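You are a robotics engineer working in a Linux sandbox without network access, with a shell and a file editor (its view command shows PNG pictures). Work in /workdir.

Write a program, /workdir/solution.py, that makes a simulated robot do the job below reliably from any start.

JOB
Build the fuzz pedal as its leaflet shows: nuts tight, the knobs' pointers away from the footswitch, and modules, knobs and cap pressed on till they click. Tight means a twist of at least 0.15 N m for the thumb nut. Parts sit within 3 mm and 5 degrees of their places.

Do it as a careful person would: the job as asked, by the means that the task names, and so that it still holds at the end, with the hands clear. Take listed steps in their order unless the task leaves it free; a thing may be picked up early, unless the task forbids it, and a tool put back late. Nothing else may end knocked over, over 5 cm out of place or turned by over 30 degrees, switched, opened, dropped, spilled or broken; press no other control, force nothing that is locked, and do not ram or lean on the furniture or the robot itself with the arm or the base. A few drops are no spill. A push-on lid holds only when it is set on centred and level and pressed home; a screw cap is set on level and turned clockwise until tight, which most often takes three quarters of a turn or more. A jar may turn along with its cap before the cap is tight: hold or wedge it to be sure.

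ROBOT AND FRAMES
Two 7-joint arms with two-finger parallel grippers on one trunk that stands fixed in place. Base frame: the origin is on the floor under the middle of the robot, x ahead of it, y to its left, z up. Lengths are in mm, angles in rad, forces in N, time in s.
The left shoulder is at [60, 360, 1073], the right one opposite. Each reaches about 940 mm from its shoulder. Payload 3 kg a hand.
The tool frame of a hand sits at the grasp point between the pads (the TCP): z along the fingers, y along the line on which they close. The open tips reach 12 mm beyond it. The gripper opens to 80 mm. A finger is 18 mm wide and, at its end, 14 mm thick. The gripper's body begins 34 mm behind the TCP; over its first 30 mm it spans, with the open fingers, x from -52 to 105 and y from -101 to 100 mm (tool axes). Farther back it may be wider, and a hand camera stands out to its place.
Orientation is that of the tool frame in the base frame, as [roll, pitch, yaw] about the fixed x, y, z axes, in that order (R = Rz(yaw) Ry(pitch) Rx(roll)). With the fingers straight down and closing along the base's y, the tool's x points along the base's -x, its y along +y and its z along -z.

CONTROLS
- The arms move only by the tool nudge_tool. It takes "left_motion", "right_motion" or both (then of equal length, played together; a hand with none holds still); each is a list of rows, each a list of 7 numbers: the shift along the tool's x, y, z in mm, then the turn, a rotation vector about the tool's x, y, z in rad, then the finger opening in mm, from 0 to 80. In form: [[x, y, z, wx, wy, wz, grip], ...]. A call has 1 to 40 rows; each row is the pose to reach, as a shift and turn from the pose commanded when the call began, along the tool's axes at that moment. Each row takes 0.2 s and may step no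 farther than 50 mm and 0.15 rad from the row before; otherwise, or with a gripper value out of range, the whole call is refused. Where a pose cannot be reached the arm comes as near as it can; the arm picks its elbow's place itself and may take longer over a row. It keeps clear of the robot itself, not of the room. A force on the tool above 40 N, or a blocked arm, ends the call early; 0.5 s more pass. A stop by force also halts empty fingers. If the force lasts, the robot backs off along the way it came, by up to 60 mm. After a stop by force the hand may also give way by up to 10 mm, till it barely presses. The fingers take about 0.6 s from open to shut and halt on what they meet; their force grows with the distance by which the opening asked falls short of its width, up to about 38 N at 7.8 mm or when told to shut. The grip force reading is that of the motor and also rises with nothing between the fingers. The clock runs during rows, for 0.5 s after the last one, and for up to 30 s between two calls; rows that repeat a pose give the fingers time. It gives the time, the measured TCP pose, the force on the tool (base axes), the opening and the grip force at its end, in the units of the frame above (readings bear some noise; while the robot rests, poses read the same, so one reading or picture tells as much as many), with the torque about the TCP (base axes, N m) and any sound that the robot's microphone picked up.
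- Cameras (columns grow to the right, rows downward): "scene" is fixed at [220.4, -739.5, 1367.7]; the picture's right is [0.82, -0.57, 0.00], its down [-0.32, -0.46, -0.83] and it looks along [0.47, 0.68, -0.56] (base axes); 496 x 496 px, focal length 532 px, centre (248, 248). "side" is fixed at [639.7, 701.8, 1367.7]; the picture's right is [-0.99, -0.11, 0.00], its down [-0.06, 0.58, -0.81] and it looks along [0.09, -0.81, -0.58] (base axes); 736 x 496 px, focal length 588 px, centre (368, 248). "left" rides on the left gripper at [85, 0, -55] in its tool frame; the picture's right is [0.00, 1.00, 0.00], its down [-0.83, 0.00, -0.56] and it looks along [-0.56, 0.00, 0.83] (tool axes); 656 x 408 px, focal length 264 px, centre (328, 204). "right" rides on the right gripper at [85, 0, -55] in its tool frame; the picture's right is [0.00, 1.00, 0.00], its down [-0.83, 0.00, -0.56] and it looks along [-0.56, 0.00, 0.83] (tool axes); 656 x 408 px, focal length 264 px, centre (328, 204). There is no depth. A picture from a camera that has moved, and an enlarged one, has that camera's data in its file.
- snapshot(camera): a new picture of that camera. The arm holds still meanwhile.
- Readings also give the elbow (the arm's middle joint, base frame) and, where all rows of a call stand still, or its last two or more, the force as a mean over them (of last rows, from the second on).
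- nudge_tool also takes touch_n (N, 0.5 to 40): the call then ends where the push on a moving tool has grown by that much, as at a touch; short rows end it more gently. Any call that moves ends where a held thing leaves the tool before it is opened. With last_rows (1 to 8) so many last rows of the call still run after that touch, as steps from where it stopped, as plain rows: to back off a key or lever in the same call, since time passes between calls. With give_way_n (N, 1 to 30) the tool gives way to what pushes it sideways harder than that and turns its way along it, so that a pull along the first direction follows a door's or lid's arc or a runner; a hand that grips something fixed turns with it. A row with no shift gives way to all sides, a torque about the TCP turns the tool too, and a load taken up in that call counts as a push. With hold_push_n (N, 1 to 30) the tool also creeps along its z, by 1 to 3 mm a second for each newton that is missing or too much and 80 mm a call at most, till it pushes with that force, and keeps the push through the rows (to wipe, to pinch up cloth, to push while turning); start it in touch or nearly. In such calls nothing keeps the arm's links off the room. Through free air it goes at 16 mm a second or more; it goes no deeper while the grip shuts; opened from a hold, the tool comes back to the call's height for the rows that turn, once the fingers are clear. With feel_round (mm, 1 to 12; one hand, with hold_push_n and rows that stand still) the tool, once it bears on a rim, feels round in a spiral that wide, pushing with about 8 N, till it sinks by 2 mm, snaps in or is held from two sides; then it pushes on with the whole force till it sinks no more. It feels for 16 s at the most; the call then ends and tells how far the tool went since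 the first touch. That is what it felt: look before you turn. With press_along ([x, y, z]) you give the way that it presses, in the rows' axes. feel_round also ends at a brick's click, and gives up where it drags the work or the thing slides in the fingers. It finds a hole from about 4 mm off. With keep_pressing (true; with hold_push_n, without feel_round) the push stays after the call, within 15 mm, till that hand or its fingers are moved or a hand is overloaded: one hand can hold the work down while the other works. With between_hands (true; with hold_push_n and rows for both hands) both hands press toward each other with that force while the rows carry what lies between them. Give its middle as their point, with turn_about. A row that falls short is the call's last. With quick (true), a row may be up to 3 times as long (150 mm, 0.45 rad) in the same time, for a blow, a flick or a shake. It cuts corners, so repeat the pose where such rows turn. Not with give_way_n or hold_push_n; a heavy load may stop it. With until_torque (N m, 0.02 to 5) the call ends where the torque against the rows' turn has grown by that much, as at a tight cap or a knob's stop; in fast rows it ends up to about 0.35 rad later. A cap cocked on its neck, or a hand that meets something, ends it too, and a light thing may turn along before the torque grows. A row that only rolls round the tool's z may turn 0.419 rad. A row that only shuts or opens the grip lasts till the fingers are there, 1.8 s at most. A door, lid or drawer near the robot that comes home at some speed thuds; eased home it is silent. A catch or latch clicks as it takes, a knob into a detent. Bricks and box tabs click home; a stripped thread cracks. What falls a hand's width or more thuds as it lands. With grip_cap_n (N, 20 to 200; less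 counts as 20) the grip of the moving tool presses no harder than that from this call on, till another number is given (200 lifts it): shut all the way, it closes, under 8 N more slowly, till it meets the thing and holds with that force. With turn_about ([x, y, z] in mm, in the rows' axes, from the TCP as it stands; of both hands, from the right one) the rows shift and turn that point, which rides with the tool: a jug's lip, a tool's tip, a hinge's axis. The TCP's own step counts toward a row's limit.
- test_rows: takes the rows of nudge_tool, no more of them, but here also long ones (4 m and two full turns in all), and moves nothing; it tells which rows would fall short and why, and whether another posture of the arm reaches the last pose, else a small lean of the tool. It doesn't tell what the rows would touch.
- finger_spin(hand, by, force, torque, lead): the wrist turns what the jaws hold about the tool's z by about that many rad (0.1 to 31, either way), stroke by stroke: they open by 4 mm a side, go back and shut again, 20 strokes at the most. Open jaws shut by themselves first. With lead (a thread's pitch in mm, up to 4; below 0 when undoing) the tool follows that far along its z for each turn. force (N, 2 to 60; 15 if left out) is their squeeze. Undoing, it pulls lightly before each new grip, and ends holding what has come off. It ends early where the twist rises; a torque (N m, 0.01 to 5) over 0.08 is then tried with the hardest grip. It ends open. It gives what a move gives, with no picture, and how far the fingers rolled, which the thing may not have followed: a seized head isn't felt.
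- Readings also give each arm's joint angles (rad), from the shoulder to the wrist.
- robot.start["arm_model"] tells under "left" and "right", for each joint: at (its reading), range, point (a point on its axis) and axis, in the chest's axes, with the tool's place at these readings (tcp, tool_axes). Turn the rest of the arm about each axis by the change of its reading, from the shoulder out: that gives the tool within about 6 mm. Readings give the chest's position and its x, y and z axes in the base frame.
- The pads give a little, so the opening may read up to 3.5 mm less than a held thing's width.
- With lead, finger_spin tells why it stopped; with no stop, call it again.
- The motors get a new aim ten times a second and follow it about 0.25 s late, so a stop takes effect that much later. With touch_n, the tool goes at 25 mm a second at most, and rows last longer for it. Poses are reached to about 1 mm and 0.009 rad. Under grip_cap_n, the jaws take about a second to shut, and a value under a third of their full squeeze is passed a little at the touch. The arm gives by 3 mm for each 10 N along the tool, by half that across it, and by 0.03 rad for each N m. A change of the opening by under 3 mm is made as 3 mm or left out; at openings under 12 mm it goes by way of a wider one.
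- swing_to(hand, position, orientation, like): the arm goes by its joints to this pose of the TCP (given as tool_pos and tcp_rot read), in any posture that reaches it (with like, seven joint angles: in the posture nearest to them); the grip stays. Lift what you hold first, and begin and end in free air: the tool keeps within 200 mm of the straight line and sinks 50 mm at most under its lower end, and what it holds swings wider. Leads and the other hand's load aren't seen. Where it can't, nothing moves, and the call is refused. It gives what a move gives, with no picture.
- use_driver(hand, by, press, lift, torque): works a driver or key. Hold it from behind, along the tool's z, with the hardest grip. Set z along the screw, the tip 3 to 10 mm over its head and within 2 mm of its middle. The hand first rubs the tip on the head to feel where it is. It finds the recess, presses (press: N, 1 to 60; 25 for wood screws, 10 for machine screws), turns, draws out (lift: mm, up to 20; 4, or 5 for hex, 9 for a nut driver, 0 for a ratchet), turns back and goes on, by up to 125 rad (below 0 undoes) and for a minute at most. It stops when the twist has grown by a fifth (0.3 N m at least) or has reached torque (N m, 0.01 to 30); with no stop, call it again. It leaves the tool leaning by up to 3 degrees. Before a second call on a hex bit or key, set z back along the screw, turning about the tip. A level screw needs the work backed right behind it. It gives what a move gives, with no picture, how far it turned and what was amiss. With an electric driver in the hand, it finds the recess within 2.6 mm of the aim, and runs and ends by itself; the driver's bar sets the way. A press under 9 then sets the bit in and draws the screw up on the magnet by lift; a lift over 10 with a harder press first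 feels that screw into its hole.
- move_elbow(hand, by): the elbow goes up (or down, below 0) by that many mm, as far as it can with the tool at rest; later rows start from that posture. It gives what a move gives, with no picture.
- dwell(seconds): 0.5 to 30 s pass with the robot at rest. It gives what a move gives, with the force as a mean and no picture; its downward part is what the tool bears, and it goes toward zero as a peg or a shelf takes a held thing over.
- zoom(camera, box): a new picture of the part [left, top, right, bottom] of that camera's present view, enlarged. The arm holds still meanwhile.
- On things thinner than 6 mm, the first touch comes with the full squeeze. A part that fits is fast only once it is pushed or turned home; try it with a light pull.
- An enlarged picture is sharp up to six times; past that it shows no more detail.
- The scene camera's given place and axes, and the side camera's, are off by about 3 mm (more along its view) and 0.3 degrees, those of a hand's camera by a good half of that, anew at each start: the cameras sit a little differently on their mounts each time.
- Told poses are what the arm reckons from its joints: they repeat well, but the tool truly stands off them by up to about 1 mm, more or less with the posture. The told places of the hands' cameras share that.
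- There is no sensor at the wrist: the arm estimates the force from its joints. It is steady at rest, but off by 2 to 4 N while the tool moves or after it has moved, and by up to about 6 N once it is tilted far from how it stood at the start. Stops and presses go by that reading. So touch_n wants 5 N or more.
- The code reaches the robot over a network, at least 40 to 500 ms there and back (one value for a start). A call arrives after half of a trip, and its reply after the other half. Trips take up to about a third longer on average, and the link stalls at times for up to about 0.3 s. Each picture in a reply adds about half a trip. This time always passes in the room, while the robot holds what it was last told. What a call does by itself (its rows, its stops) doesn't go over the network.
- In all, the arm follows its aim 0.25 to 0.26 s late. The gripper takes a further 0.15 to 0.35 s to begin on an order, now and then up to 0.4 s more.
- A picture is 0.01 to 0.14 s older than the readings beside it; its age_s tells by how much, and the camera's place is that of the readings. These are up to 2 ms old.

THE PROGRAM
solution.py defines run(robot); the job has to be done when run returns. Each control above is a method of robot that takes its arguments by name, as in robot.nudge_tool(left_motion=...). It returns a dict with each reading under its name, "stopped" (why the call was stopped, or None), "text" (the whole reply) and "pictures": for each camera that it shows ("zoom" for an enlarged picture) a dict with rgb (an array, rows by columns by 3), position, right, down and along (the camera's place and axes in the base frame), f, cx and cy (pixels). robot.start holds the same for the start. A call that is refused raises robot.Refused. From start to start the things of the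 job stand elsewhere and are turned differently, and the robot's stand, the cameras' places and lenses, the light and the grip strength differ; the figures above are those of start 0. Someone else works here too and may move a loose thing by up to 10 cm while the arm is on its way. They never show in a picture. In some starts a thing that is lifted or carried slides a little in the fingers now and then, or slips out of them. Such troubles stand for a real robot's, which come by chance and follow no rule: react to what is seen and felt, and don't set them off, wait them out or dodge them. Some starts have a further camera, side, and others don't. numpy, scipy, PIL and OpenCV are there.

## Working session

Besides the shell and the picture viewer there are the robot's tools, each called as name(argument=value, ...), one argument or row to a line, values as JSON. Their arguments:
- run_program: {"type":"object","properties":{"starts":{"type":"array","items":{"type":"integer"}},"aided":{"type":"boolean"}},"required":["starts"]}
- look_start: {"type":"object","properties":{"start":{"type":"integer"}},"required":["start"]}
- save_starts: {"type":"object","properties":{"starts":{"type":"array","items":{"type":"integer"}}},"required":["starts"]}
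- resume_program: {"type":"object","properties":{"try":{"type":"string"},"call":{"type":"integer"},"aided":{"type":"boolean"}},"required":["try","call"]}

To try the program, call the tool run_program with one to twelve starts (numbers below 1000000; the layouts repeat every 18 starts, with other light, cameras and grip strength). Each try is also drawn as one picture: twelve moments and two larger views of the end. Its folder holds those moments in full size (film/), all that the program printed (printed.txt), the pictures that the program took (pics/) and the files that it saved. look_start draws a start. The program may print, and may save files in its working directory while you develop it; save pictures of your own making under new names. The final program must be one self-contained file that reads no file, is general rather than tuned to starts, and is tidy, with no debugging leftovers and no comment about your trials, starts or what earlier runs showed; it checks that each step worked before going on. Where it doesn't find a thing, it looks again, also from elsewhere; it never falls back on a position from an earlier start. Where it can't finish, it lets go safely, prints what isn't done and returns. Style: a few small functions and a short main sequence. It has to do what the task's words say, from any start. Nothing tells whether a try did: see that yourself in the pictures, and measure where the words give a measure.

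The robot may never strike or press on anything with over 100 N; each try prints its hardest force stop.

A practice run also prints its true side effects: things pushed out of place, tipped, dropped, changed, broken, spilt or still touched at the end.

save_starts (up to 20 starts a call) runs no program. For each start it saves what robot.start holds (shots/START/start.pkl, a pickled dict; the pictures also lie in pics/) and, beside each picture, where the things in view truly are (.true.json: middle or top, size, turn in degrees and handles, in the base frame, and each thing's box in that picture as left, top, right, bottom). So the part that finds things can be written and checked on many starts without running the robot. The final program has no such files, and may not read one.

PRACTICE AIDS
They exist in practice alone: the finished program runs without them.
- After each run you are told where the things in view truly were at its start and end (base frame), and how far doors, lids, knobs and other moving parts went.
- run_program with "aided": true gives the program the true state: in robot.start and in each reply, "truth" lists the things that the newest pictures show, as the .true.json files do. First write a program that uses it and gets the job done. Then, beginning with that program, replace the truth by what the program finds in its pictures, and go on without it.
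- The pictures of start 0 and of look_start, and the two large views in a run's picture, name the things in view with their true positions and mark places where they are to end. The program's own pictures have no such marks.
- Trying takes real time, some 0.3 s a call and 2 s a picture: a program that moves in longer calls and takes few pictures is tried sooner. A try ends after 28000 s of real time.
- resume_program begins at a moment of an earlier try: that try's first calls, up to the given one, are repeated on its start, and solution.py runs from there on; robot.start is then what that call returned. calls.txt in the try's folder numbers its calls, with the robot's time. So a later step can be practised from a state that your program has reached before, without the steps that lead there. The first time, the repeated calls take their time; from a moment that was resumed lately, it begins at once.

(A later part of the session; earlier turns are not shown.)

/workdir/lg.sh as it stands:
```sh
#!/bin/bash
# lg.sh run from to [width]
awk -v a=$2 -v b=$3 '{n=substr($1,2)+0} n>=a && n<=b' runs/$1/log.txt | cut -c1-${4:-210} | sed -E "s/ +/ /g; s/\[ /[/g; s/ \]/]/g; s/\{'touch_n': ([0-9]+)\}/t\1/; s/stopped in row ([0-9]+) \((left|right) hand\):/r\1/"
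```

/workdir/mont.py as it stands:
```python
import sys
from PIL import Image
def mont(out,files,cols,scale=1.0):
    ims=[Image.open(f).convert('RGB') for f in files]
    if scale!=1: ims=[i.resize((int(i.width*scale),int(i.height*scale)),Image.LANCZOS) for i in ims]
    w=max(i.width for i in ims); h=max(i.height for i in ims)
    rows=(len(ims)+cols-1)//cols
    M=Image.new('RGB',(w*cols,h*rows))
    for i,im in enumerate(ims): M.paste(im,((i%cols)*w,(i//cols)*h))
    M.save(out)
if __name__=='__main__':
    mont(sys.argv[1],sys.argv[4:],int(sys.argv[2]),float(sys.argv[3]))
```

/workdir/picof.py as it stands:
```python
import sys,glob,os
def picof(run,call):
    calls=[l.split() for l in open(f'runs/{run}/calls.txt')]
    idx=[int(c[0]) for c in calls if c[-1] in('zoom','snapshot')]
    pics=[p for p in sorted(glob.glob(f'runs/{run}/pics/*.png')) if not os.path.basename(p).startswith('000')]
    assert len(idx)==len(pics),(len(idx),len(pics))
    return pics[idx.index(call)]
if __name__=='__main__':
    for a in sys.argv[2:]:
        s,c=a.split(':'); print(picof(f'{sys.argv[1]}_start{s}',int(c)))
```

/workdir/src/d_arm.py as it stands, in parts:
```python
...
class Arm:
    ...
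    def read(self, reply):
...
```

```bash
cd /workdir; ./lg.sh 068_start18 105 190 200
```

```text
[105 228s] r 6 [748.61 -114.67 786.94] e [0.2 -0.48 0.2] [-2. -1. 5.] F [1.1 0.2 -0.6] g 9.2 9.8 t8 q 
[106 229s] r 2 [748.61 -114.67 787.04] e [0. 0. 0.1] [0. -0. -2.] F [1. 0.1 -0.6] g 0.0 3.2 q 
[106 229s] TOOK right w 3.2 cost 0.01 tilt 0.00 final
[107 237s] r 31 [630.51 11.83 786.44] e [-1.09 -0.17 -0.27] [-1. 2. 4.] F [-0.9 -0.1 -0.7] g 0.0 3.2 t25 q 
[108 238s] r 2 [630.51 11.83 786.44] e [0. 0. 0.] [-0. 0. -0.] F [0.1 0.2 -1.1] g 11.2 11.2 q 
[109 241s] r 9 [630.01 11.33 841.64] e [-0.5 -0.5 0.2] [-0. 0. -0.] F [-0.9 0.8 -2.1] g 11.2 11.2 q [0.2 0.7 0.4 -0.4 0.8 -0.8]
[110 241s] refind case m 0.75/2 [688.9 10.37 748.09] yaw -0.0 lean 0.0 d [-1.09 -1.62 -0.14] [-0. 0. -0.] | T [-1.1 0.4 0.] yaw 0 tilt 0
[110 241s] CHECKPOINT mountbattery real 372s
[110 241s] TAKE battery [710.31 253.01 756.41]
[111 243s] r 4 [629.92 11.12 900.38] e [-0.4 -0.3 0.38] [-0. 0. 0.] F [-0.6 0.7 -1.4] g 11.2 11.2 q 
[112 246s] r 13 [539.62 -430.68 998.18] e [-0.38 -0.68 -1.82] [3. -4. 0.] F [0. -0.1 -1.7] g 11.2 11.2 q [-0.3 -0.1 0.2 0. 0.9 -1.4]
[113 249s] l 12 [709.72 251.53 834.85] e [-0.03 -0.61 -0.98] [3. -1. 6.] F [-1. -0.3 -0.7] g 32.4 32.0 q [0.2 0.6 0. -0.1 0.7 -2.2]
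[114 249s] locate battery r 1.97 m 0.98 z [-0. 0. 1.] [709.77 252.47 748.12] yaw -138.8 lean 0.0 d [0.45 0.32 0.26] [0. -0. -0.] | T [1.8 0.3 -0.3] yaw -139 tilt 0
[115 251s] l 3 [710.11 253.23 816.29] e [-0.4 0.08 0.17] [-1. 2. -3.] F [-0.4 -1.1 0.4] g 32.4 32.0 q 
[116 253s] l 6 [710.01 253.33 790.89] e [-0.5 0.19 -0.23] [-1. 2. -3.] F [-1.6 -0.8 2.2] g 32.4 32.0 t10 q 
[117 253s] fit battery m 0.98 [710.01 252.53 748.44] yaw -138.8 lean 0.3 d [0.19 0.06 0.33] [0. -0.3 -0.] | T [1.9 0.4 -0.] yaw -139 tilt 0
[118 255s] l 4 [710.67 253.34 783.27] e [0.07 0.13 -0.18] [-1. -2. -3.] F [-0.9 -0.9 0.6] g 32.4 32.0 t8 q 
[119 257s] l 6 [710.17 253.84 771.17] e [-0.46 0.66 -0.28] [-1. -2. -3.] F [-1.8 -0.4 0.6] g 32.4 32.0 t8 q 
[120 258s] l 2 [710.17 253.84 771.37] e [0. 0. 0.2] [-0. 0. 0.] F [-2. -0.6 1.] g 0.0 25.0 q 
[120 258s] TOOK left w 26.4 cost 0.09 tilt 0.01 final
[121 258s] refind battery m 0.94/1 [709.6 253.18 748.7] yaw -139.0 lean 0.4 d [-0.07 0.77 -0.05] [0.2 -0.1 -0.2] | T [1.5 1. 0.3] yaw -139 tilt 0
[123 262s] DROPPED battery [710.55 253.79 834.97] 0.0
[123 262s] l 7 [710.55 253.79 834.97] e [0.7 0.1 0.] [1. -2. -0.] F [-0.7 0.3 0.1] g 0.0 0.0 q 
[123 262s] TROUBLE the left hand did not get where it was to go attempt>mount>put_in>insert>travel>rise>go>required
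[124 263s] l 2 [710.55 253.79 834.97] e [0. 0. 0.] [-0. 0. -0.] F [-0.6 0.2 0.1] g 0.0 0.0 q 
[125 265s] l 2 [710.55 253.79 834.97] e [0. 0. 0.] [-0. 0. -0.] F [-0.7 0.2 0.1] g 8.0 8.0 q 
[126 266s] l 6 [710.35 253.89 859.47] e [-0.2 0.1 -0.5] [-0. 0. -0.] F [-1.2 0.2 -0.3] g 8.0 8.0 q 
[127 268s] l 4 [710.15 254.09 899.67] e [-0.2 0.2 -0.33] [-0. 0. -0.] F [-1.2 -2. -0.3] g 8.0 8.0 q 
[128 270s] l 5 [709.75 253.69 960.17] e [-0.4 -0.4 0.17] [-0. 0. -0.] F [-1.1 0. -0.3] g 80.0 80.0 q 
[129 272s] l 12 [640.35 239.39 1060.47] e [0.35 -0.61 0.47] [0. 1. 2.] F [-1.8 -2.3 1.2] g 80.0 80.0 q [0.1 -0. 0.1 -0.4 0.2 -2.6]
[135 278s] r 21 [639.92 -240.38 1059.38] e [-0.08 -0.38 -0.62] [-0. 3. -2.] F [-1.5 0.1 -0.9] g 80.0 79.8 q [-0.1 -0. 0.3 -0.4 0.2 -2.6]
[140 278s] SURVEY mat [752.61 -114.6 747.76] yaw -0.1 lean 0.0
[140 278s] case [690.34 9.31 776.03] yaw 0.2 lean 0.0 True
[140 278s] lid [877.48 -301.38 767.15] yaw 174.7 lean 4.8 
[140 278s] board [882.55 210.71 774.4] yaw -119.6 lean 5.5 
[140 278s] battery [689.55 296.58 747.7] yaw -152.4 lean 0.3 
[140 278s] nut [608.58 -63.87 754.15] yaw 1.0 lean 0.2 
[140 278s] nut [704.5 -344.95 753.47] yaw -0.1 lean 0.1 
[140 278s] red [635.22 158.5 758.29] yaw 60.4 lean 0.3 
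[140 278s] yellow [695.54 -237.89 758.14] yaw 119.5 lean 0.3 
[140 278s] cap [602.09 94.43 753.08] yaw -3.3 lean 0.1 
[140 278s] knob [736.48 -481.94 754.68] yaw 48.1 lean 0.4 
[140 278s] knob [772.06 -226.98 756.98] yaw 170.5 lean 0.3 
[140 278s] knob [632.7 -171.15 756.56] yaw 36.6 lean 0.1 
[140 278s] TAKE battery [689.55 296.58 747.7]
[141 313s] r 21 [540.16 -430.6 998.65] e [0.16 -0.6 -1.35] [2. -2. 1.] F [-0.6 0.4 -1.8] g 80.0 79.8 q [-0.3 -0.1 0.1 0. 0.9 -1.4]
[142 316s] l 10 [689.14 296.31 827.08] e [-0.07 -0.08 -0.07] [-4. 3. 3.] F [-0.9 -1.1 -0.3] g 32.4 32.2 q [0.1 0.6 0. -0. 0.7 -2.5]
[143 316s] locate battery r 2.01 m 0.98 z [0. 0. 1.] [688.07 295.93 739.41] yaw -152.2 lean 0.2 d [-0.3 -0.03 0.26] [-0. 0. -0.] | T [1.2 0.5 -1.] yaw 28 tilt 180
[144 318s] l 3 [689.34 296.52 807.68] e [0.3 0.12 0.28] [1. 2. -0.] F [-0.8 0.1 -0.3] g 32.4 32.2 q 
[145 320s] l 6 [689.34 296.42 781.98] e [0.31 0.01 -0.42] [1. 2. -0.] F [-1.7 -0.9 2.] g 32.4 32.2 t10 q 
[146 320s] fit battery m 0.98 [688.04 295.95 739.52] yaw -152.2 lean 0.7 d [0.04 0.05 0.1] [-0.2 0.4 0.] | T [1.3 0.6 -0.9] yaw 28 tilt 180
[147 322s] l 4 [688.94 296.59 774.75] e [-0.24 0.07 0.25] [-1. -1. -3.] F [-1.7 0.4 1.1] g 32.4 32.2 t8 q 
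[148 323s] l 7 [688.84 296.39 762.45] e [-0.33 -0.13 -0.05] [-1. -1. -3.] F [-0.9 -0.1 2.] g 32.4 32.2 t8 q 
[149 325s] l 2 [688.84 296.39 762.55] e [0. 0. 0.1] [0. 0. 0.] F [-1. -0.2 2.1] g 0.0 25.8 q 
[149 325s] TOOK left w 26.4 cost 0.12 tilt 0.01 final
[150 325s] refind battery m 0.98/1 [687.98 295.7 739.43] yaw -152.2 lean 1.1 d [-0.4 -0.28 0.04] [-0.2 0.3 -0.1] | T [1.3 0.4 -1.] yaw 28 tilt 180
[151 327s] l 7 [689.03 296.87 835.42] e [-0.2 0.4 0.39] [2. 1. -0.] F [-2.4 -0.2 -0.3] g 0.0 25.8 q 
[152 332s] l 22 [659.43 47.37 834.92] e [-0. 0.25 -0.11] [1. 3. 4.] F [-2. 0.9 -0.9] g 0.0 25.8 q [0.8 0.7 -0.4 0.3 0.8 0.3]
[153 332s] refind battery m 0.99/1 [659.93 47.32 812.04] yaw 0.4 lean 0.0 d [-0.24 0.05 0.07] [0. -0.2 -0.] | T [0.6 0.3 -0.4] yaw -180 tilt 179
[154 332s] refind case m 0.84/2 [691.31 10.28 748.19] yaw 0.1 lean 0.0 d [0.98 0.98 0.11] [-0. -0. -0.1] | T [1.3 0.3 0.1] yaw 0 tilt 0
[155 334s] l 4 [661.2 48.32 820.78] e [0.4 0.21 -0.35] [0. -0. 5.] F [-1.9 -0.7 -1.] g 0.0 25.8 q 
[156 337s] l 9 [660.7 48.32 794.78] e [-0.1 0.21 0.65] [0. -0. 5.] F [-2.2 -0.9 0.1] g 0.0 25.8 t8 q 
[157 337s] refind battery m 0.71/2 [661.23 48.61 771.85] yaw 0.3 lean 0.0 d [0.02 -0.02 0.04] [0. 0. -0.] | T [-0.1 -0.4 -0.6] yaw -180 tilt 179
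[158 337s] refind case m 0.78/2 [691.07 10.33 748.36] yaw 0.1 lean 0.0 d [-0.25 0.05 0.17] [-0. -0. 0.1] | T [1.1 0.3 0.3] yaw 0 tilt 0
[159 340s] l 6 [660.39 47.88 787.06] e [-0.09 -0.29 -0.18] [1. 1. 3.] F [-0.2 -0.8 0.2] g 0.0 25.8 t8 q 
[160 344s] l 21 [660.99 47.68 776.66] e [0.51 -0.49 2.42] [-0. -4. -6.] F [-1.4 -0.5 4.3] g 0.0 25.8 t6 q 
[160 344s] INSERTED battery [0.61 -0.5 -0.58] yaw -0.3 lean 0.3
[161 346s] l 2 [660.99 47.78 776.86] e [0. 0.1 0.2] [0. -0. -0.] F [-1.6 -0.9 0.] g 29.8 29.8 q 
[162 349s] l 8 [660.29 48.48 819.56] e [-0.7 0.7 -2.3] [0. -0. -0.] F [-0.2 -2.3 -0.6] g 29.8 29.8 q 
[163 350s] l 3 [660.19 47.58 821.96] e [-0.06 -0.7 -0.38] [-1. 6. 3.] F [-0.6 -1.3 -0.8] g 29.8 29.8 q 
[164 350s] refind case m 0.84/2 [689.13 11.83 748.32] yaw -1.2 lean 0.0 d [-1.93 1.5 -0.04] [0. 0. -1.3] | T [1.1 -0.2 0.3] yaw -1 tilt 0
[165 350s] refind battery m 0.98/1 [659.73 49.46 754.74] yaw -1.2 lean 0.0 d [-0.46 -0.99 0.43] [-0. -0. 0.] | T [-0.6 0.5 0.3] yaw 179 tilt 180
[165 350s] CHECKPOINT mountboard real 582s
[165 350s] TAKE board [882.55 210.71 774.4]
[166 352s] l 3 [660.77 47.72 824.4] e [0.2 0.1 -0.04] [0. 0. -0.] F [0.2 -0.3 -0.3] g 13.7 13.8 q 
[167 354s] l 8 [826.87 200.12 852.4] e [-0.17 0.9 -0.3] [4. 3. 3.] F [-1.4 -1.5 -1.1] g 13.7 13.8 q 
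[168 354s] locate board r 1.83 m 0.78 z [0. 0.1 1.] [883.9 210.8 752.69] yaw -119.6 lean 5.3 d [0.64 0.83 0.32] [-0. 0. 0.] | T [1.2 0.5 0.7] yaw -120 tilt 5
[169 359s] l 3 [827.87 204.35 832.56] e [0.23 0.14 -0.17] [3. 5. 0.] F [-1.4 -1.5 -0.4] g 13.7 13.8 q 
[170 361s] l 6 [828.27 201.55 807.56] e [0.62 -0.34 -0.27] [1. 5. 0.] F [-0.3 -0.8 0.7] g 13.7 13.8 t10 q 
[171 361s] fit board m 0.79 [884.02 210.66 752.56] yaw -119.6 lean 5.3 d [0.09 -0.13 -0.13] [-0. -0.1 0.1] | T [1.3 0.4 0.6] yaw -120 tilt 5
[172 363s] l 4 [828.36 201.07 800.16] e [0.63 0.11 0.5] [-6. -4. 0.] F [-1.2 -1.3 0.2] g 13.7 13.8 t8 q 
[173 365s] l 7 [827.46 199.37 787.76] e [-0.28 -0.48 0.05] [3. -2. 0.] F [-1.4 -1. 0.4] g 13.7 13.8 t8 q 
[174 366s] l 2 [827.46 199.37 787.66] e [0. 0. -0.1] [0. -0. 0.] F [-1.5 -1. 0.5] g 0.0 7.0 q 
[174 366s] TOOK left w 7.7 cost 0.32 tilt 0.09 aside [739.48 216.18 747.76] yaw -150.0 lean 0.0
[175 367s] l 3 [827.46 199.67 796.56] e [0. 0.3 -0.13] [-0. 1. 0.] F [-1.2 0.1 -0.1] g 0.0 7.0 q 
[176 369s] l 7 [682.86 232.47 796.66] e [-0.5 0.18 -0.03] [-4. 2. -0.] F [-0.8 -1.9 -1.] g 0.0 7.0 q 
[177 370s] l 3 [682.86 232.37 791.16] e [-0.5 0.08 -0.5] [-4. 2. -0.] F [-1.4 0.1 0.2] g 0.0 7.0 q 
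[178 372s] l 5 [683.26 232.47 784.56] e [-0.1 0.18 -0.1] [-4. 2. -0.] F [-0.5 -1.9 -1.2] g 0.0 7.0 t9 q 
[179 374s] l 8 [682.96 232.27 781.96] e [-0.4 -0.02 3.3] [-4. 1. -0.] F [0. -0.6 1.] g 0.0 7.0 t7 r7 TOUCH q 
[180 375s] l 2 [682.96 232.27 781.96] e [0. 0. 0.] [0. -0. -0.] F [-0.2 -1. 0.9] g 15.0 15.0 q 
[181 377s] l 6 [683.36 232.37 807.06] e [0.4 0.1 0.1] [0. -0. -0.] F [-0.7 0. -1.2] g 15.0 15.0 q 
[181 377s] TAKE board [738.18 215.43 769.76]
[182 378s] l 3 [683.56 232.47 811.56] e [0.2 0.1 -0.24] [0. -0. -0.] F [-0.1 -0.4 -1.2] g 24.0 24.0 q 
[183 382s] l 18 [771.66 234.57 837.86] e [0.15 -0.11 0.1] [4. 2. 0.] F [-2.4 0.5 0.1] g 24.0 24.0 q [0.1 0.8 0.1 -0.1 0.9 -2.4]
[184 382s] locate board r 1.79 m 0.90 z [-0. 0. 1.] [738.02 215.83 748.41] yaw -149.8 lean 0.1 d [-1.46 -0.33 0.65] [-0. 0. 0.] | T [0.7 0.1 0.4] yaw -150 tilt 0
[185 384s] l 3 [769.67 234.4 818.57] e [-0.28 -0.12 0.17] [5. 1. -4.] F [-0.8 -0.8 0.6] g 24.0 24.0 q 
[186 386s] l 6 [770.47 234.6 793.57] e [0.5 0.11 0.17] [-5. -1. -4.] F [-0.8 -0.3 1.6] g 24.0 24.0 t10 q 
[187 386s] fit board m 0.84 [737.95 215.73 748.21] yaw -149.8 lean 0.1 d [-0.02 -0.1 -0.19] [-0. 0.1 -0.] | T [0.7 0. 0.2] yaw -150 tilt 0
[188 388s] l 5 [769.64 234.78 784.77] e [-0.33 0.41 -0.35] [-4. -2. -3.] F [-0.5 0.8 0.4] g 24.0 24.0 t8 q 
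[189 390s] l 6 [769.34 234.38 772.77] e [-0.63 0.02 -0.35] [-4. -2. -3.] F [0.1 0.6 1.4] g 24.0 24.0 t8 q 
[190 392s] l 2 [769.24 234.38 772.87] e [-0.1 0. 0.1] [0. -0. 8.] F [0.1 0.3 0.8] g 0.0 17.2 q 
[190 392s] TOOK left w 18 cost 0.10 tilt 0.01 final
```

```bash
cd /workdir; python picof.py 068 18:114 18:117 18:143 18:146 18:165 18:121 18:150; python mont.py v/a.jpg 3 0.9 $(python picof.py 068 18:114 18:117 18:121 18:143 18:146 18:165)
```

```text
runs/068_start18/pics/135_zoom.png
runs/068_start18/pics/138_zoom.png
runs/068_start18/pics/167_zoom.png
runs/068_start18/pics/170_zoom.png
runs/068_start18/pics/191_zoom.png
runs/068_start18/pics/142_zoom.png
runs/068_start18/pics/174_zoom.png
```

View /workdir/v/a.jpg

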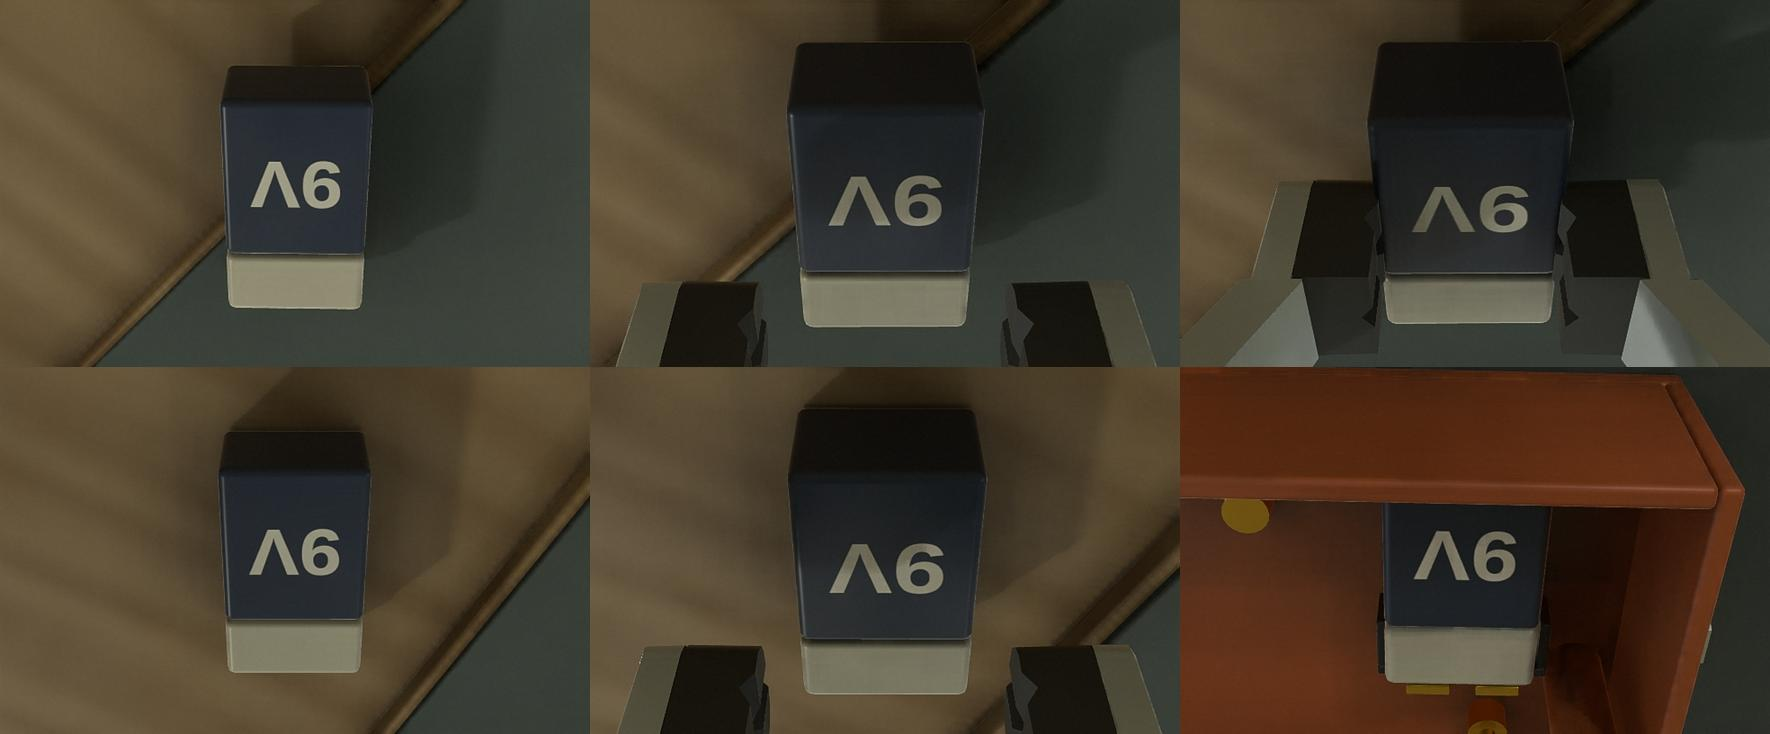

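```bash
cd /workdir; grep -n "locate battery r [12]" runs/068_start*/log.txt runs/05*/log.txt | grep -v SURVEY | cut -c1-150 | head -30; ls runs/068_start19/o | grep battery; ls runs/068_start2[0-5]/o/*battery* | head -60
```

```text
runs/068_start18/log.txt:131:[114 249s]   locate battery r 1.97 m 0.98 z [-0.  0.  1.] [709.77 252.47 748.12] yaw -138.8 lean 0.0 d [0.45 0.32 0.26] [
runs/068_start18/log.txt:166:[143 316s]   locate battery r 2.01 m 0.98 z [0. 0. 1.] [688.07 295.93 739.41] yaw -152.2 lean 0.2 d [-0.3  -0.03  0.26] [
runs/068_start19/log.txt:57:[50 112s]   locate battery r 2.12 m 0.99 z [-0.  0.  1.] [652.02 292.2  747.54] yaw -38.0 lean 0.2 d [-0.1   0.45 -0.  ] [
runs/068_start20/log.txt:120:[105 251s]   locate battery r 1.92 m 0.90 z [-0. -0.  1.] [641.32 305.3  748.47] yaw -115.7 lean 0.4 d [-0.4   0.96  0.67
runs/068_start20/log.txt:154:[133 322s]   locate battery r 1.95 m 0.90 z [-0. -0.  1.] [642.18 303.92 748.2 ] yaw -114.6 lean 0.4 d [0.16 0.64 0.31] [
runs/068_start21/log.txt:73:[64 136s]   locate battery r 2.07 m 0.94 z [-0.  0.  1.] [698.78 375.81 748.24] yaw -57.1 lean 0.2 d [2.17 0.31 0.72] [-0.
runs/068_start22/log.txt:252:[217 504s]   locate battery r 2.14 m 0.97 z [-0. -0.  1.] [663.01 370.39 747.  ] yaw 21.2 lean 0.3 d [-0.54  0.12 -0.16] 
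runs/068_start23/log.txt:75:[66 153s]   locate battery r 1.82 m 0.83 z [0.  0.2 1. ] [706.9  375.46 742.89] yaw 84.4 lean 10.5 d [ 0.74 -0.49 -0.91] [
runs/068_start23/log.txt:109:[94 234s]   locate battery r 1.91 m 0.87 z [ 0. -0.  1.] [712.42 383.72 738.76] yaw 101.9 lean 0.1 d [ 1.36 -0.4  -0.34] 
runs/068_start24/log.txt:124:[109 299s]   locate battery r 2.01 m 0.95 z [-0. -0.  1.] [760.02 324.68 748.04] yaw -105.9 lean 0.2 d [-0.42  0.08  1.38
runs/068_start25/log.txt:254:[219 515s]   locate battery r 1.88 m 0.82 z [-0. -0.  1.] [749.85 366.29 748.24] yaw 58.8 lean 0.2 d [ 0.3   0.55 -0.03] 
runs/068_start25/log.txt:291:[250 595s]   locate battery r 1.94 m 0.94 z [-0.2  0.   1. ] [662.35  28.85 759.61] yaw 0.3 lean 12.0 d [ 0.55  3.26 -1.8
runs/068_start25/log.txt:295:[252 598s]   locate battery r 1.94 m 0.93 z [-0.2 -0.   1. ] [662.2   28.71 759.61] yaw 0.4 lean 12.1 d [-0.16 -0.17 -0.0
runs/068_start25/log.txt:320:[271 658s]   locate battery r 1.83 m 0.90 z [-0.1  0.   1. ] [662.16  28.44 759.72] yaw 0.4 lean 7.5 d [ 3.09 -0.74  4.69
runs/068_start25/log.txt:324:[273 661s]   locate battery r 2.00 m 0.97 z [-0.2  0.   1. ] [662.18  28.95 759.59] yaw 0.4 lean 11.4 d [-0.55  0.33 -0.3
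runs/068_start25/log.txt:349:[292 721s]   locate battery r 1.91 m 0.93 z [-0.2  0.   1. ] [662.1   28.69 759.63] yaw 0.4 lean 11.8 d [ 0.47  2.55 -0.7
runs/068_start25/log.txt:353:[294 724s]   locate battery r 1.94 m 0.93 z [-0.2  0.   1. ] [662.34  28.95 759.72] yaw 0.4 lean 11.9 d [0.23 0.24 0.09] 
runs/068_start25/log.txt:378:[313 786s]   locate battery r 1.96 m 0.94 z [-0.2  0.   1. ] [662.35  28.79 759.87] yaw 0.4 lean 11.9 d [ 0.54  2.34 -0.0
runs/068_start25/log.txt:382:[315 789s]   locate battery r 1.93 m 0.92 z [-0.2 -0.   1. ] [662.48  28.73 759.7 ] yaw 0.4 lean 11.9 d [ 0.13 -0.06 -0.1
runs/068_start25/log.txt:407:[334 849s]   locate battery r 1.96 m 0.92 z [-0.2  0.   1. ] [662.31  28.69 759.86] yaw 0.4 lean 11.9 d [ 0.38  2.74 -0.6
runs/068_start25/log.txt:411:[336 852s]   locate battery r 1.94 m 0.92 z [-0.2 -0.   1. ] [662.05  28.91 759.62] yaw 0.4 lean 11.4 d [-0.19  0.19 -0.2
runs/052_start76/log.txt:95:[84 187s]   locate battery r 2.16 m 0.97 z [-0. -0.  1.] [662.87 370.56 747.79] yaw 21.4 lean 0.2 d [-0.47 -0.17 -0.05] [-
runs/059_start61/log.txt:107:[94 178s]   locate battery r 1.93 m 0.85 z [0. 0. 1.] [749.39 366.54 748.45] yaw 58.7 lean 0.1 d [ 0.01  0.78 -0.39] [0. 
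runs/059_start63/log.txt:77:[68 142s]   locate battery r 2.03 m 0.90 z [ 0. -0.  1.] [661.78 269.97 747.54] yaw -172.5 lean 0.2 d [ 1.57 -0.03 -0.1 ] 
runs/059_start66/log.txt:75:[66 160s]   locate battery r 1.99 m 0.87 z [-0. -0.  1.] [626.96 233.65 747.79] yaw 147.5 lean 0.1 d [1.67 0.74 0.03] [0. 
runs/059_start72/log.txt:95:[84 187s]   locate battery r 1.94 m 0.97 z [0. 0. 1.] [708.89 252.61 748.02] yaw -138.9 lean 0.1 d [0.29 0.32 0.47] [-0.  
runs/059_start74/log.txt:112:[97 241s]   locate battery r 1.96 m 0.93 z [-0. -0.  1.] [640.77 305.11 747.69] yaw -115.8 lean 0.4 d [-0.12 -0.14  0.37]
runs/059_start74/log.txt:146:[125 315s]   locate battery r 1.96 m 0.89 z [-0. -0.  1.] [642.43 304.84 748.26] yaw -116.1 lean 0.7 d [-0.38  0.04  1.07
runs/059_start75/log.txt:91:[81 152s]   locate battery r 2.08 m 0.98 z [-0.  0.  1.] [698.98 375.15 747.77] yaw -57.3 lean 0.1 d [1.54 0.5  0.2 ] [-0.
0050_battery.jpg
0053_battery.jpg
0057_battery.jpg
0060_battery.jpg
0064_battery.jpg
0072_battery.jpg
runs/068_start20/o/0105_battery.jpg
runs/068_start20/o/0108_battery.jpg
runs/068_start20/o/0112_battery.jpg
runs/068_start20/o/0133_battery.jpg
runs/068_start20/o/0136_battery.jpg
runs/068_start20/o/0140_battery.jpg
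runs/068_start20/o/0143_battery.jpg
runs/068_start20/o/0147_battery.jpg
runs/068_start20/o/0155_battery.jpg
runs/068_start21/o/0064_battery.jpg
runs/068_start21/o/0067_battery.jpg
runs/068_start21/o/0071_battery.jpg
runs/068_start21/o/0074_battery.jpg
runs/068_start21/o/0078_battery.jpg
runs/068_start21/o/0087_battery.jpg
runs/068_start22/o/0217_battery.jpg
runs/068_start22/o/0220_battery.jpg
runs/068_start22/o/0224_battery.jpg
runs/068_start22/o/0227_battery.jpg
runs/068_start22/o/0231_battery.jpg
runs/068_start22/o/0240_battery.jpg
runs/068_start23/o/0066_battery.jpg
runs/068_start23/o/0069_battery.jpg
runs/068_start23/o/0073_battery.jpg
runs/068_start23/o/0094_battery.jpg
runs/068_start23/o/0097_battery.jpg
runs/068_start23/o/0101_battery.jpg
runs/068_start23/o/0104_battery.jpg
runs/068_start23/o/0108_battery.jpg
runs/068_start23/o/0116_battery.jpg
runs/068_start24/o/0109_battery.jpg
runs/068_start24/o/0112_battery.jpg
runs/068_start24/o/0116_battery.jpg
runs/068_start24/o/0119_battery.jpg
runs/068_start24/o/0123_battery.jpg
runs/068_start24/o/0131_battery.jpg
runs/068_start25/o/0219_battery.jpg
runs/068_start25/o/0222_battery.jpg
runs/068_start25/o/0226_battery.jpg
runs/068_start25/o/0250_battery.jpg
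runs/068_start25/o/0252_battery.jpg
runs/068_start25/o/0271_battery.jpg
runs/068_start25/o/0273_battery.jpg
runs/068_start25/o/0292_battery.jpg
runs/068_start25/o/0294_battery.jpg
runs/068_start25/o/0313_battery.jpg
runs/068_start25/o/0315_battery.jpg
runs/068_start25/o/0334_battery.jpg
runs/068_start25/o/0336_battery.jpg
```

```bash
cd /workdir; python mont.py v/a.jpg 3 0.9 $(python picof.py 068 19:50 19:57 22:217 22:224 25:226 25:252 21:71 23:73 20:112)
```

```text
(no output)
```

View /workdir/v/a.jpg

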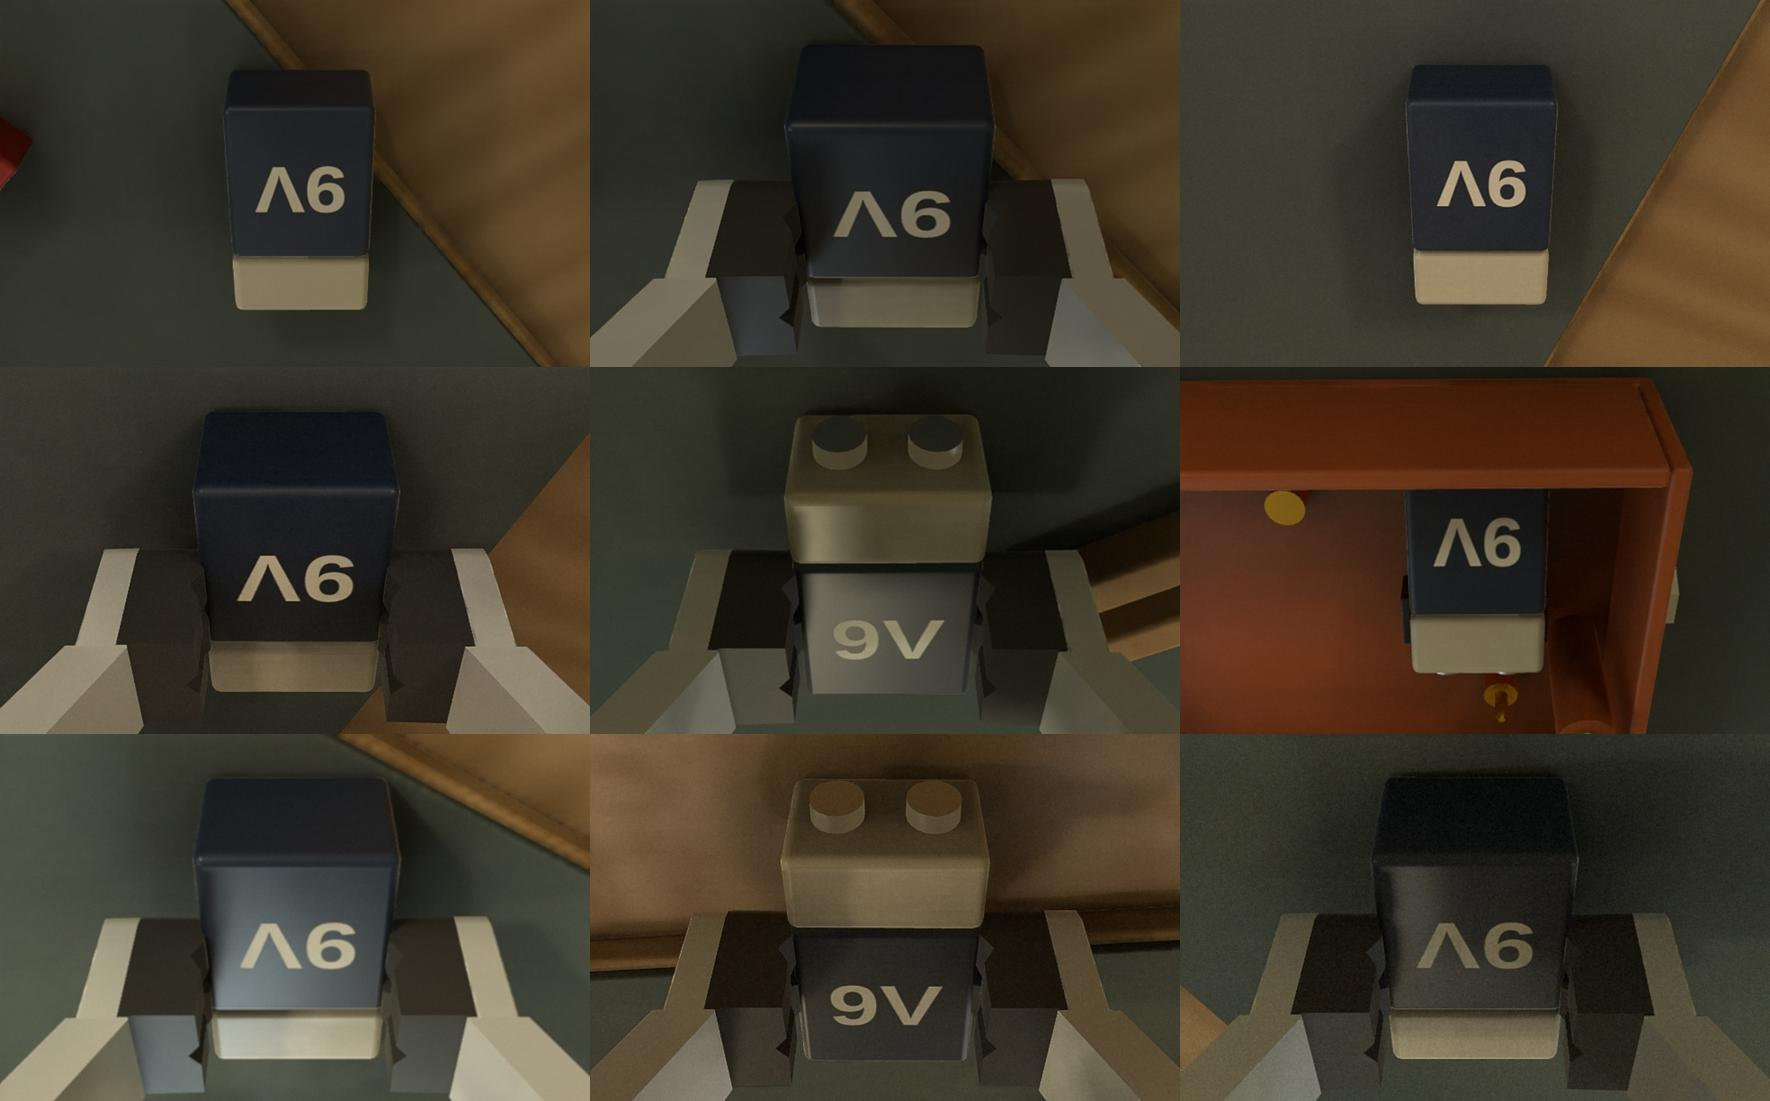

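```bash
cd /workdir; cat > t_slips.py <<'E'
import glob,re
seen=set()
for f in sorted(glob.glob('runs/0*/log.txt')):
    L=open(f).read().split('\n'); took=None
    for i,l in enumerate(L):
        if ' TAKE ' in l: kind=l.split()[3]
        if ' TOOK ' in l: took=l
        if re.search('left the tool|no longer|slipped|has left|lost',l) and took:
            m=re.match(r'\[(\d+) (\d+)s\]',l); t0=re.match(r'\[(\d+) (\d+)s\]',took)
            nxt=next((x for x in L[i:i+3] if 'TROUBLE' in x),'')
            print(f[5:-8],kind,'calls',int(m[1])-int(t0[1]),'s',int(m[2])-int(t0[2]),re.sub(' +',' ',l)[10:50],nxt.split('attempt>')[-1][-50:])
E
python t_slips.py | head -70; ./lg.sh 068_start20 112 114 400
```

```text
027_start0 yellow calls 6 s 15  r 20 [650.36 -90.89 788.9 ] e [-4.74 -5 
032_start8 yellow calls 2 s 5  r 20 [ 680.46 -126.35 799.39] e [6.34 3 mount>fetch>put_down>travel>go>required
036_start45 red calls 17 s 35  l 20 [683.13 123.32 831.98] e [0.97 0.6 mount>put_in>turn_over>put_down>travel>go>required
036_start45 yellow calls 2 s 3  l 20 [597.07 -85.34 794.11] e [ 0.02 14 mount>put_in>fetch>put_down>travel>go>required
036_start46 battery calls 2 s 2 l 7 [642.96 217.32 834.33] e [ 0. 0.2 -0 mount>put_in>insert>travel>rise>go>required
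036_start46 red calls 17 s 31  r 16 [ 661.51 -160.51 831.82] e [ 9.91  mount>put_in>turn_over>put_down>travel>go>required
039_start41 battery calls 3 s 6 l 15 [656.44 48.91 835.34] e [-1.5 -0.48 mount>put_in>insert>travel>go>required
039_start45 board calls 2 s 5  l 7 [787.36 258.41 830.07] e [-0.2 -0.2 mount>put_in>insert>travel>rise>go>required
039_start48 lid calls 2 s 3  r 6 [ 824.78 -308.74 821.93] e [-0.6 -0 mount>put_in>insert>travel>rise>go>required
041_start41 battery calls 2 s 3 l 11 [613.12 109.44 838.46] e [ 14.29 -2 mount>put_in>fetch>put_down>travel>go>required
045_start57 board calls 2 s 3 l 7 [826.44 370.17 838.04] e [ 0. -0.2 - mount>put_in>insert>travel>rise>go>required
048_start20 battery calls 3 s 6  l 18 [654.26 110.96 833.74] e [-4.31 74 mount>put_in>insert>travel>go>required
059_start66 red calls 2 s 2  l 7 [602.84 131.55 830.04] e [-0.2 -0.5 mount>put_in>insert>travel>rise>go>required
059_start74 red calls 3 s 9 l 9 [637.58 157.7 797.41] e [-0.16 -1.21 shift_pedal>move_aside>put_down>travel>go>required
059_start74 battery calls 2 s 3  l 7 [641.15 305.3 832.83] e [-0.2 -0.6  mount>put_in>insert>travel>rise>go>required
059_start75 yellow calls 3 s 3  l 14 [718.5 190.84 832.33] e [ 15.75 20 mount>put_in>insert>travel>go>required
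060_start66 yellow calls 17 s 37  l 20 [643.67 135.55 831.49] e [ 12.01 - mount>put_in>turn_over>put_down>travel>go>required
060_start72 cap calls 2 s 3 r 5 [ 617.98 -115.01 782.22] e [ 0.37 -0 shift_pedal>move_aside>put_down>travel>go>required
060_start72 yellow calls 3 s 4  r 10 [702.51 -55.91 831.86] e [ -2.89 - mount>put_in>insert>travel>go>required
063_start94 nut calls 2 s 1  l 7 [816.97 180.32 819.33] e [ 0.2 0. - mount>put_in>insert>travel>rise>go>required
068_start20 battery calls 2 s 2  l 7 [641.33 306.53 828.8 ] e [ 0. -0.2  mount>put_in>insert>travel>rise>go>required
068_start23 battery calls 2 s 2 l 7 [707.61 378.7 834.72] e [ 0.4 -0.2 0 mount>put_in>insert>travel>rise>go>required
[112 261s] refind battery m 0.93/1 [640.96 305.48 748.36] yaw -115.9 lean 0.4 d [-0.23 0.1 -0.04] [0. 0.1 -0.1] | T [0.5 1.6 -0.1] yaw -116 tilt 0
[113 263s] l 7 [641.33 306.53 828.8] e [0. -0.2 -5.54] [1. 2. 0.] F [0.2 0.9 -1.3] g 0.0 0.0 r5 the held thing left the tool q 
[113 263s] TROUBLE the left hand did not get where it was to go attempt>mount>put_in>insert>travel>rise>go>required
[114 264s] l 2 [641.43 306.53 829.1] e [0.1 0. 0.3] [-1. -2. -0.] F [0.3 0.2 0.1] g 0.0 0.0 q 
```

```bash
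cd /workdir; ./lg.sh 068_start25 244 252 200; for s in 20:438 21:162 23:254 24:244; do ./lg.sh 068_start${s%:*} $((${s#*:}-8)) ${s#*:} 190 | grep "case \|board \|red \|yellow \|battery "; echo; done; python mont.py v/a.jpg 3 0.9 $(python picof.py 068 20:438 21:162 23:254 24:244 25:252 19:603)
```

```text
[246 555s] SURVEY mat [753.21 85.47 747.6] yaw -0.1 lean 0.0
[246 555s] case [688.91 -10.99 776.42] yaw 0.8 lean 0.0 True
[246 555s] lid [648.46 204.78 761.76] yaw -90.2 lean 0.2 
[246 555s] board [899.88 338.89 775.01] yaw 93.5 lean 10.1 
[246 555s] battery [658.75 25.6 769.56] yaw 0.4 lean 11.8 
[246 555s] nut [600.85 379.91 753.41] yaw 10.8 lean 0.2 
[246 555s] nut [617.17 -112.27 753.58] yaw -1.9 lean 0.2 
[246 555s] red [873.41 229.73 754.8] yaw 161.0 lean 89.9 
[246 555s] yellow [621.5 297.54 757.82] yaw 29.8 lean 0.4 
[246 555s] cap [662.4 -124.87 753.33] yaw -0.2 lean 0.1 
[246 555s] knob [869.09 -28.26 753.57] yaw -176.9 lean 0.4 
[246 555s] knob [751.68 -245.28 756.06] yaw -92.6 lean 0.4 
[246 555s] knob [707.37 -125.9 755.26] yaw -122.9 lean 0.3 
[246 555s] TAKE battery [658.75 25.6 769.56]
[247 588s] r 21 [540. -429.58 1000.17] e [0. 0.42 0.17] [3. 0. 1.] F [1. 0.8 0.3] g 80.0 79.9 q [-0.1 -0.1 -0. 0. 0.9 -1.3]
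[248 593s] l 20 [653.48 86.56 909.56] e [0.52 0.26 -0.11] [2. 2. 4.] F [-2. -0.3 1.8] g 32.4 32.4 q [0.1 0.5 0.3 -0.4 0.6 -0.1]
[249 595s] l 10 [657.38 25.16 848.86] e [-0.25 0.09 -0.1] [-0. 1. -1.] F [-2. 0.4 2.1] g 32.4 32.4 q [0.4 0.7 0.2 -0.2 0.8 0.7]
[250 595s] locate battery r 1.94 m 0.94 z [-0.2 0. 1.] [662.35 28.85 759.61] yaw 0.3 lean 12.0 d [0.55 3.26 -1.86] [-0. 0. 0.] | T [-1.7 -0.1 0.7] yaw 1 tilt 11
[250 595s] NO WAY
[250 595s] TAKE battery [659.3 28.86 767.71]
[251 598s] l 3 [658.49 28.81 846.91] e [0.41 -0.1 -0.2] [7. 3. -2.] F [-2.2 -0.2 2.1] g 29.4 29.4 q 
[252 598s] locate battery r 1.94 m 0.93 z [-0.2 -0. 1.] [662.2 28.71 759.61] yaw 0.4 lean 12.1 d [-0.16 -0.17 -0.01] [0. -0. -0.] | T [-1.9 -0.3 0.7] yaw 1 tilt 11
[252 598s] NO WAY
[252 598s] TROUBLE no way to take the battery attempt>mount>put_in>fetch>set_free>required
[432 884s] case [689.2 1.48 775.88] yaw -1.0 lean 0.1 True
[432 884s] board [690.71 1.46 781.93] yaw -1.0 lean 0.1 True
[432 884s] battery [658.82 40.01 762.46] yaw -1.0 lean 0.1 True
[432 884s] red [705.57 22.19 771.19] yaw 179.0 lean 0.1 True
[432 884s] yellow [729.98 -22.22 767.83] yaw -4.8 lean 90.0 
[432 884s] TAKE yellow [729.98 -22.22 767.83]
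[436 920s] locate yellow r 2.41 m 1.00 z [1. -0.1 -0.] [721.26 -21.38 766.53] yaw -4.8 lean 90.1 d [0.74 0.06 -1.31] [0. -0. 0.] | T [0.7 -1.2 -1.5] yaw 175 tilt 90
[436 920s] TAKE yellow [730.72 -22.16 766.51]
[438 923s] locate yellow r 2.41 m 1.00 z [1. -0.1 -0.] [720.98 -21.19 766.37] yaw -4.8 lean 90.1 d [-0.28 0.18 -0.15] [0. -0. 0.] | T [0.4 -1. -1.6] yaw 175 tilt 90
[438 923s] TROUBLE no way to take the yellow attempt>mount>put_in>fetch>set_free>required

[155 269s] case [688.28 3.23 776.18] yaw -0.3 lean 0.0 True
[155 269s] board [689.78 3.23 782.23] yaw -0.3 lean 0.0 True
[155 269s] battery [657.42 41.38 762.76] yaw -0.3 lean 0.0 True
[155 269s] red [715.16 65.74 762.02] yaw 90.9 lean 89.7 
[155 269s] yellow [725.51 262.11 754.18] yaw 154.1 lean 89.9 
[155 269s] TAKE red [715.16 65.74 762.02]
[158 309s] locate red r 0.95 m 0.92 z [-0. 0.6 0.8] [715.86 51.41 755.42] yaw 3.4 lean 38.9 d [0.29 -8.37 0.8] [0. 0. 0.] | T [-2.5 -5.6 -3.2] yaw 3 tilt 91
[160 314s] locate red r 1.68 m 0.53 z [1. 0.1 0.] [714.69 61.93 760.36] yaw 3.4 lean 90.0 d [9.01 -3.25 -1.66] [0. 0. 0.] | T [6.2 -0.5 -5.6] yaw 3 tilt 91
[160 314s] TAKE red [724.17 62.49 760.36]
[162 323s] locate red r 1.86 m 0.73 z [-0. 0. 1.] [721.49 65.42 753.35] yaw 14.9 lean 0.2 d [-2.69 2.97 2.49] [0. 0. -0.] | T [3.5 2.5 -3.1] yaw 3 tilt 91
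[162 323s] TROUBLE no way to take the red attempt>mount>put_in>fetch>set_free>required

[248 546s] case [688.98 26.88 774.63] yaw -1.2 lean 0.1 True
[248 546s] battery [658.72 65.53 761.29] yaw -1.2 lean 0.1 True
[248 546s] board [690.49 26.85 780.68] yaw -1.2 lean 0.1 True
[248 546s] red [736.73 45.06 769.58] yaw 9.5 lean 89.9 
[248 546s] yellow [622.59 -122.4 758.51] yaw 121.8 lean 0.5 
[248 546s] TAKE red [736.73 45.06 769.58]
[252 588s] locate red r 2.33 m 0.98 z [0.1 -1. 0.] [736.03 55.64 768.59] yaw 7.7 lean 89.9 d [0.51 1.15 -0.98] [0. 0. -0.] | T [0.2 1.2 -1.4] yaw -97 tilt 90
[252 588s] TAKE red [737.25 46.21 768.61]
[254 591s] locate red r 2.32 m 0.96 z [0.1 -1. 0.] [736.12 55.36 768.39] yaw 7.8 lean 89.9 d [0.13 -0.27 -0.19] [-0. -0. -0.] | T [0.4 0.9 -1.6] yaw -97 tilt 90
[254 591s] TROUBLE no way to take the red attempt>mount>put_in>fetch>set_free>required

[239 562s] case [688.7 -1.83 776.3] yaw -0.5 lean 0.1 True
[239 562s] board [690.21 -1.85 782.35] yaw -0.5 lean 0.1 True
[239 562s] battery [657.98 36.46 762.96] yaw -0.5 lean 0.1 True
[239 562s] red [704.89 19.02 771.64] yaw -0.5 lean 0.1 True
[239 562s] yellow [677.05 -57.46 761.03] yaw 60.1 lean 90.1 
[239 562s] TAKE yellow [677.05 -57.46 761.03]
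[242 596s] locate yellow r 1.33 m 0.89 z [0.9 -0.5 0.] [667.76 -53.23 762.48] yaw 60.1 lean 90.0 d [-1.05 -0.51 1.45] [-0. -0. -0.] | T [0. -1. 2.5] yaw -120 tilt 90
[242 596s] TAKE yellow [676. -57.97 762.49]
[244 599s] locate yellow r 1.31 m 0.87 z [0.9 -0.5 -0.] [668.02 -53.26 762.5] yaw 60.6 lean 90.0 d [0.3 0.04 0.01] [0. -0. -0.] | T [0.3 -0.9 2.5] yaw -120 tilt 90
[244 599s] TROUBLE no way to take the yellow attempt>mount>put_in>fetch>set_free>required
```

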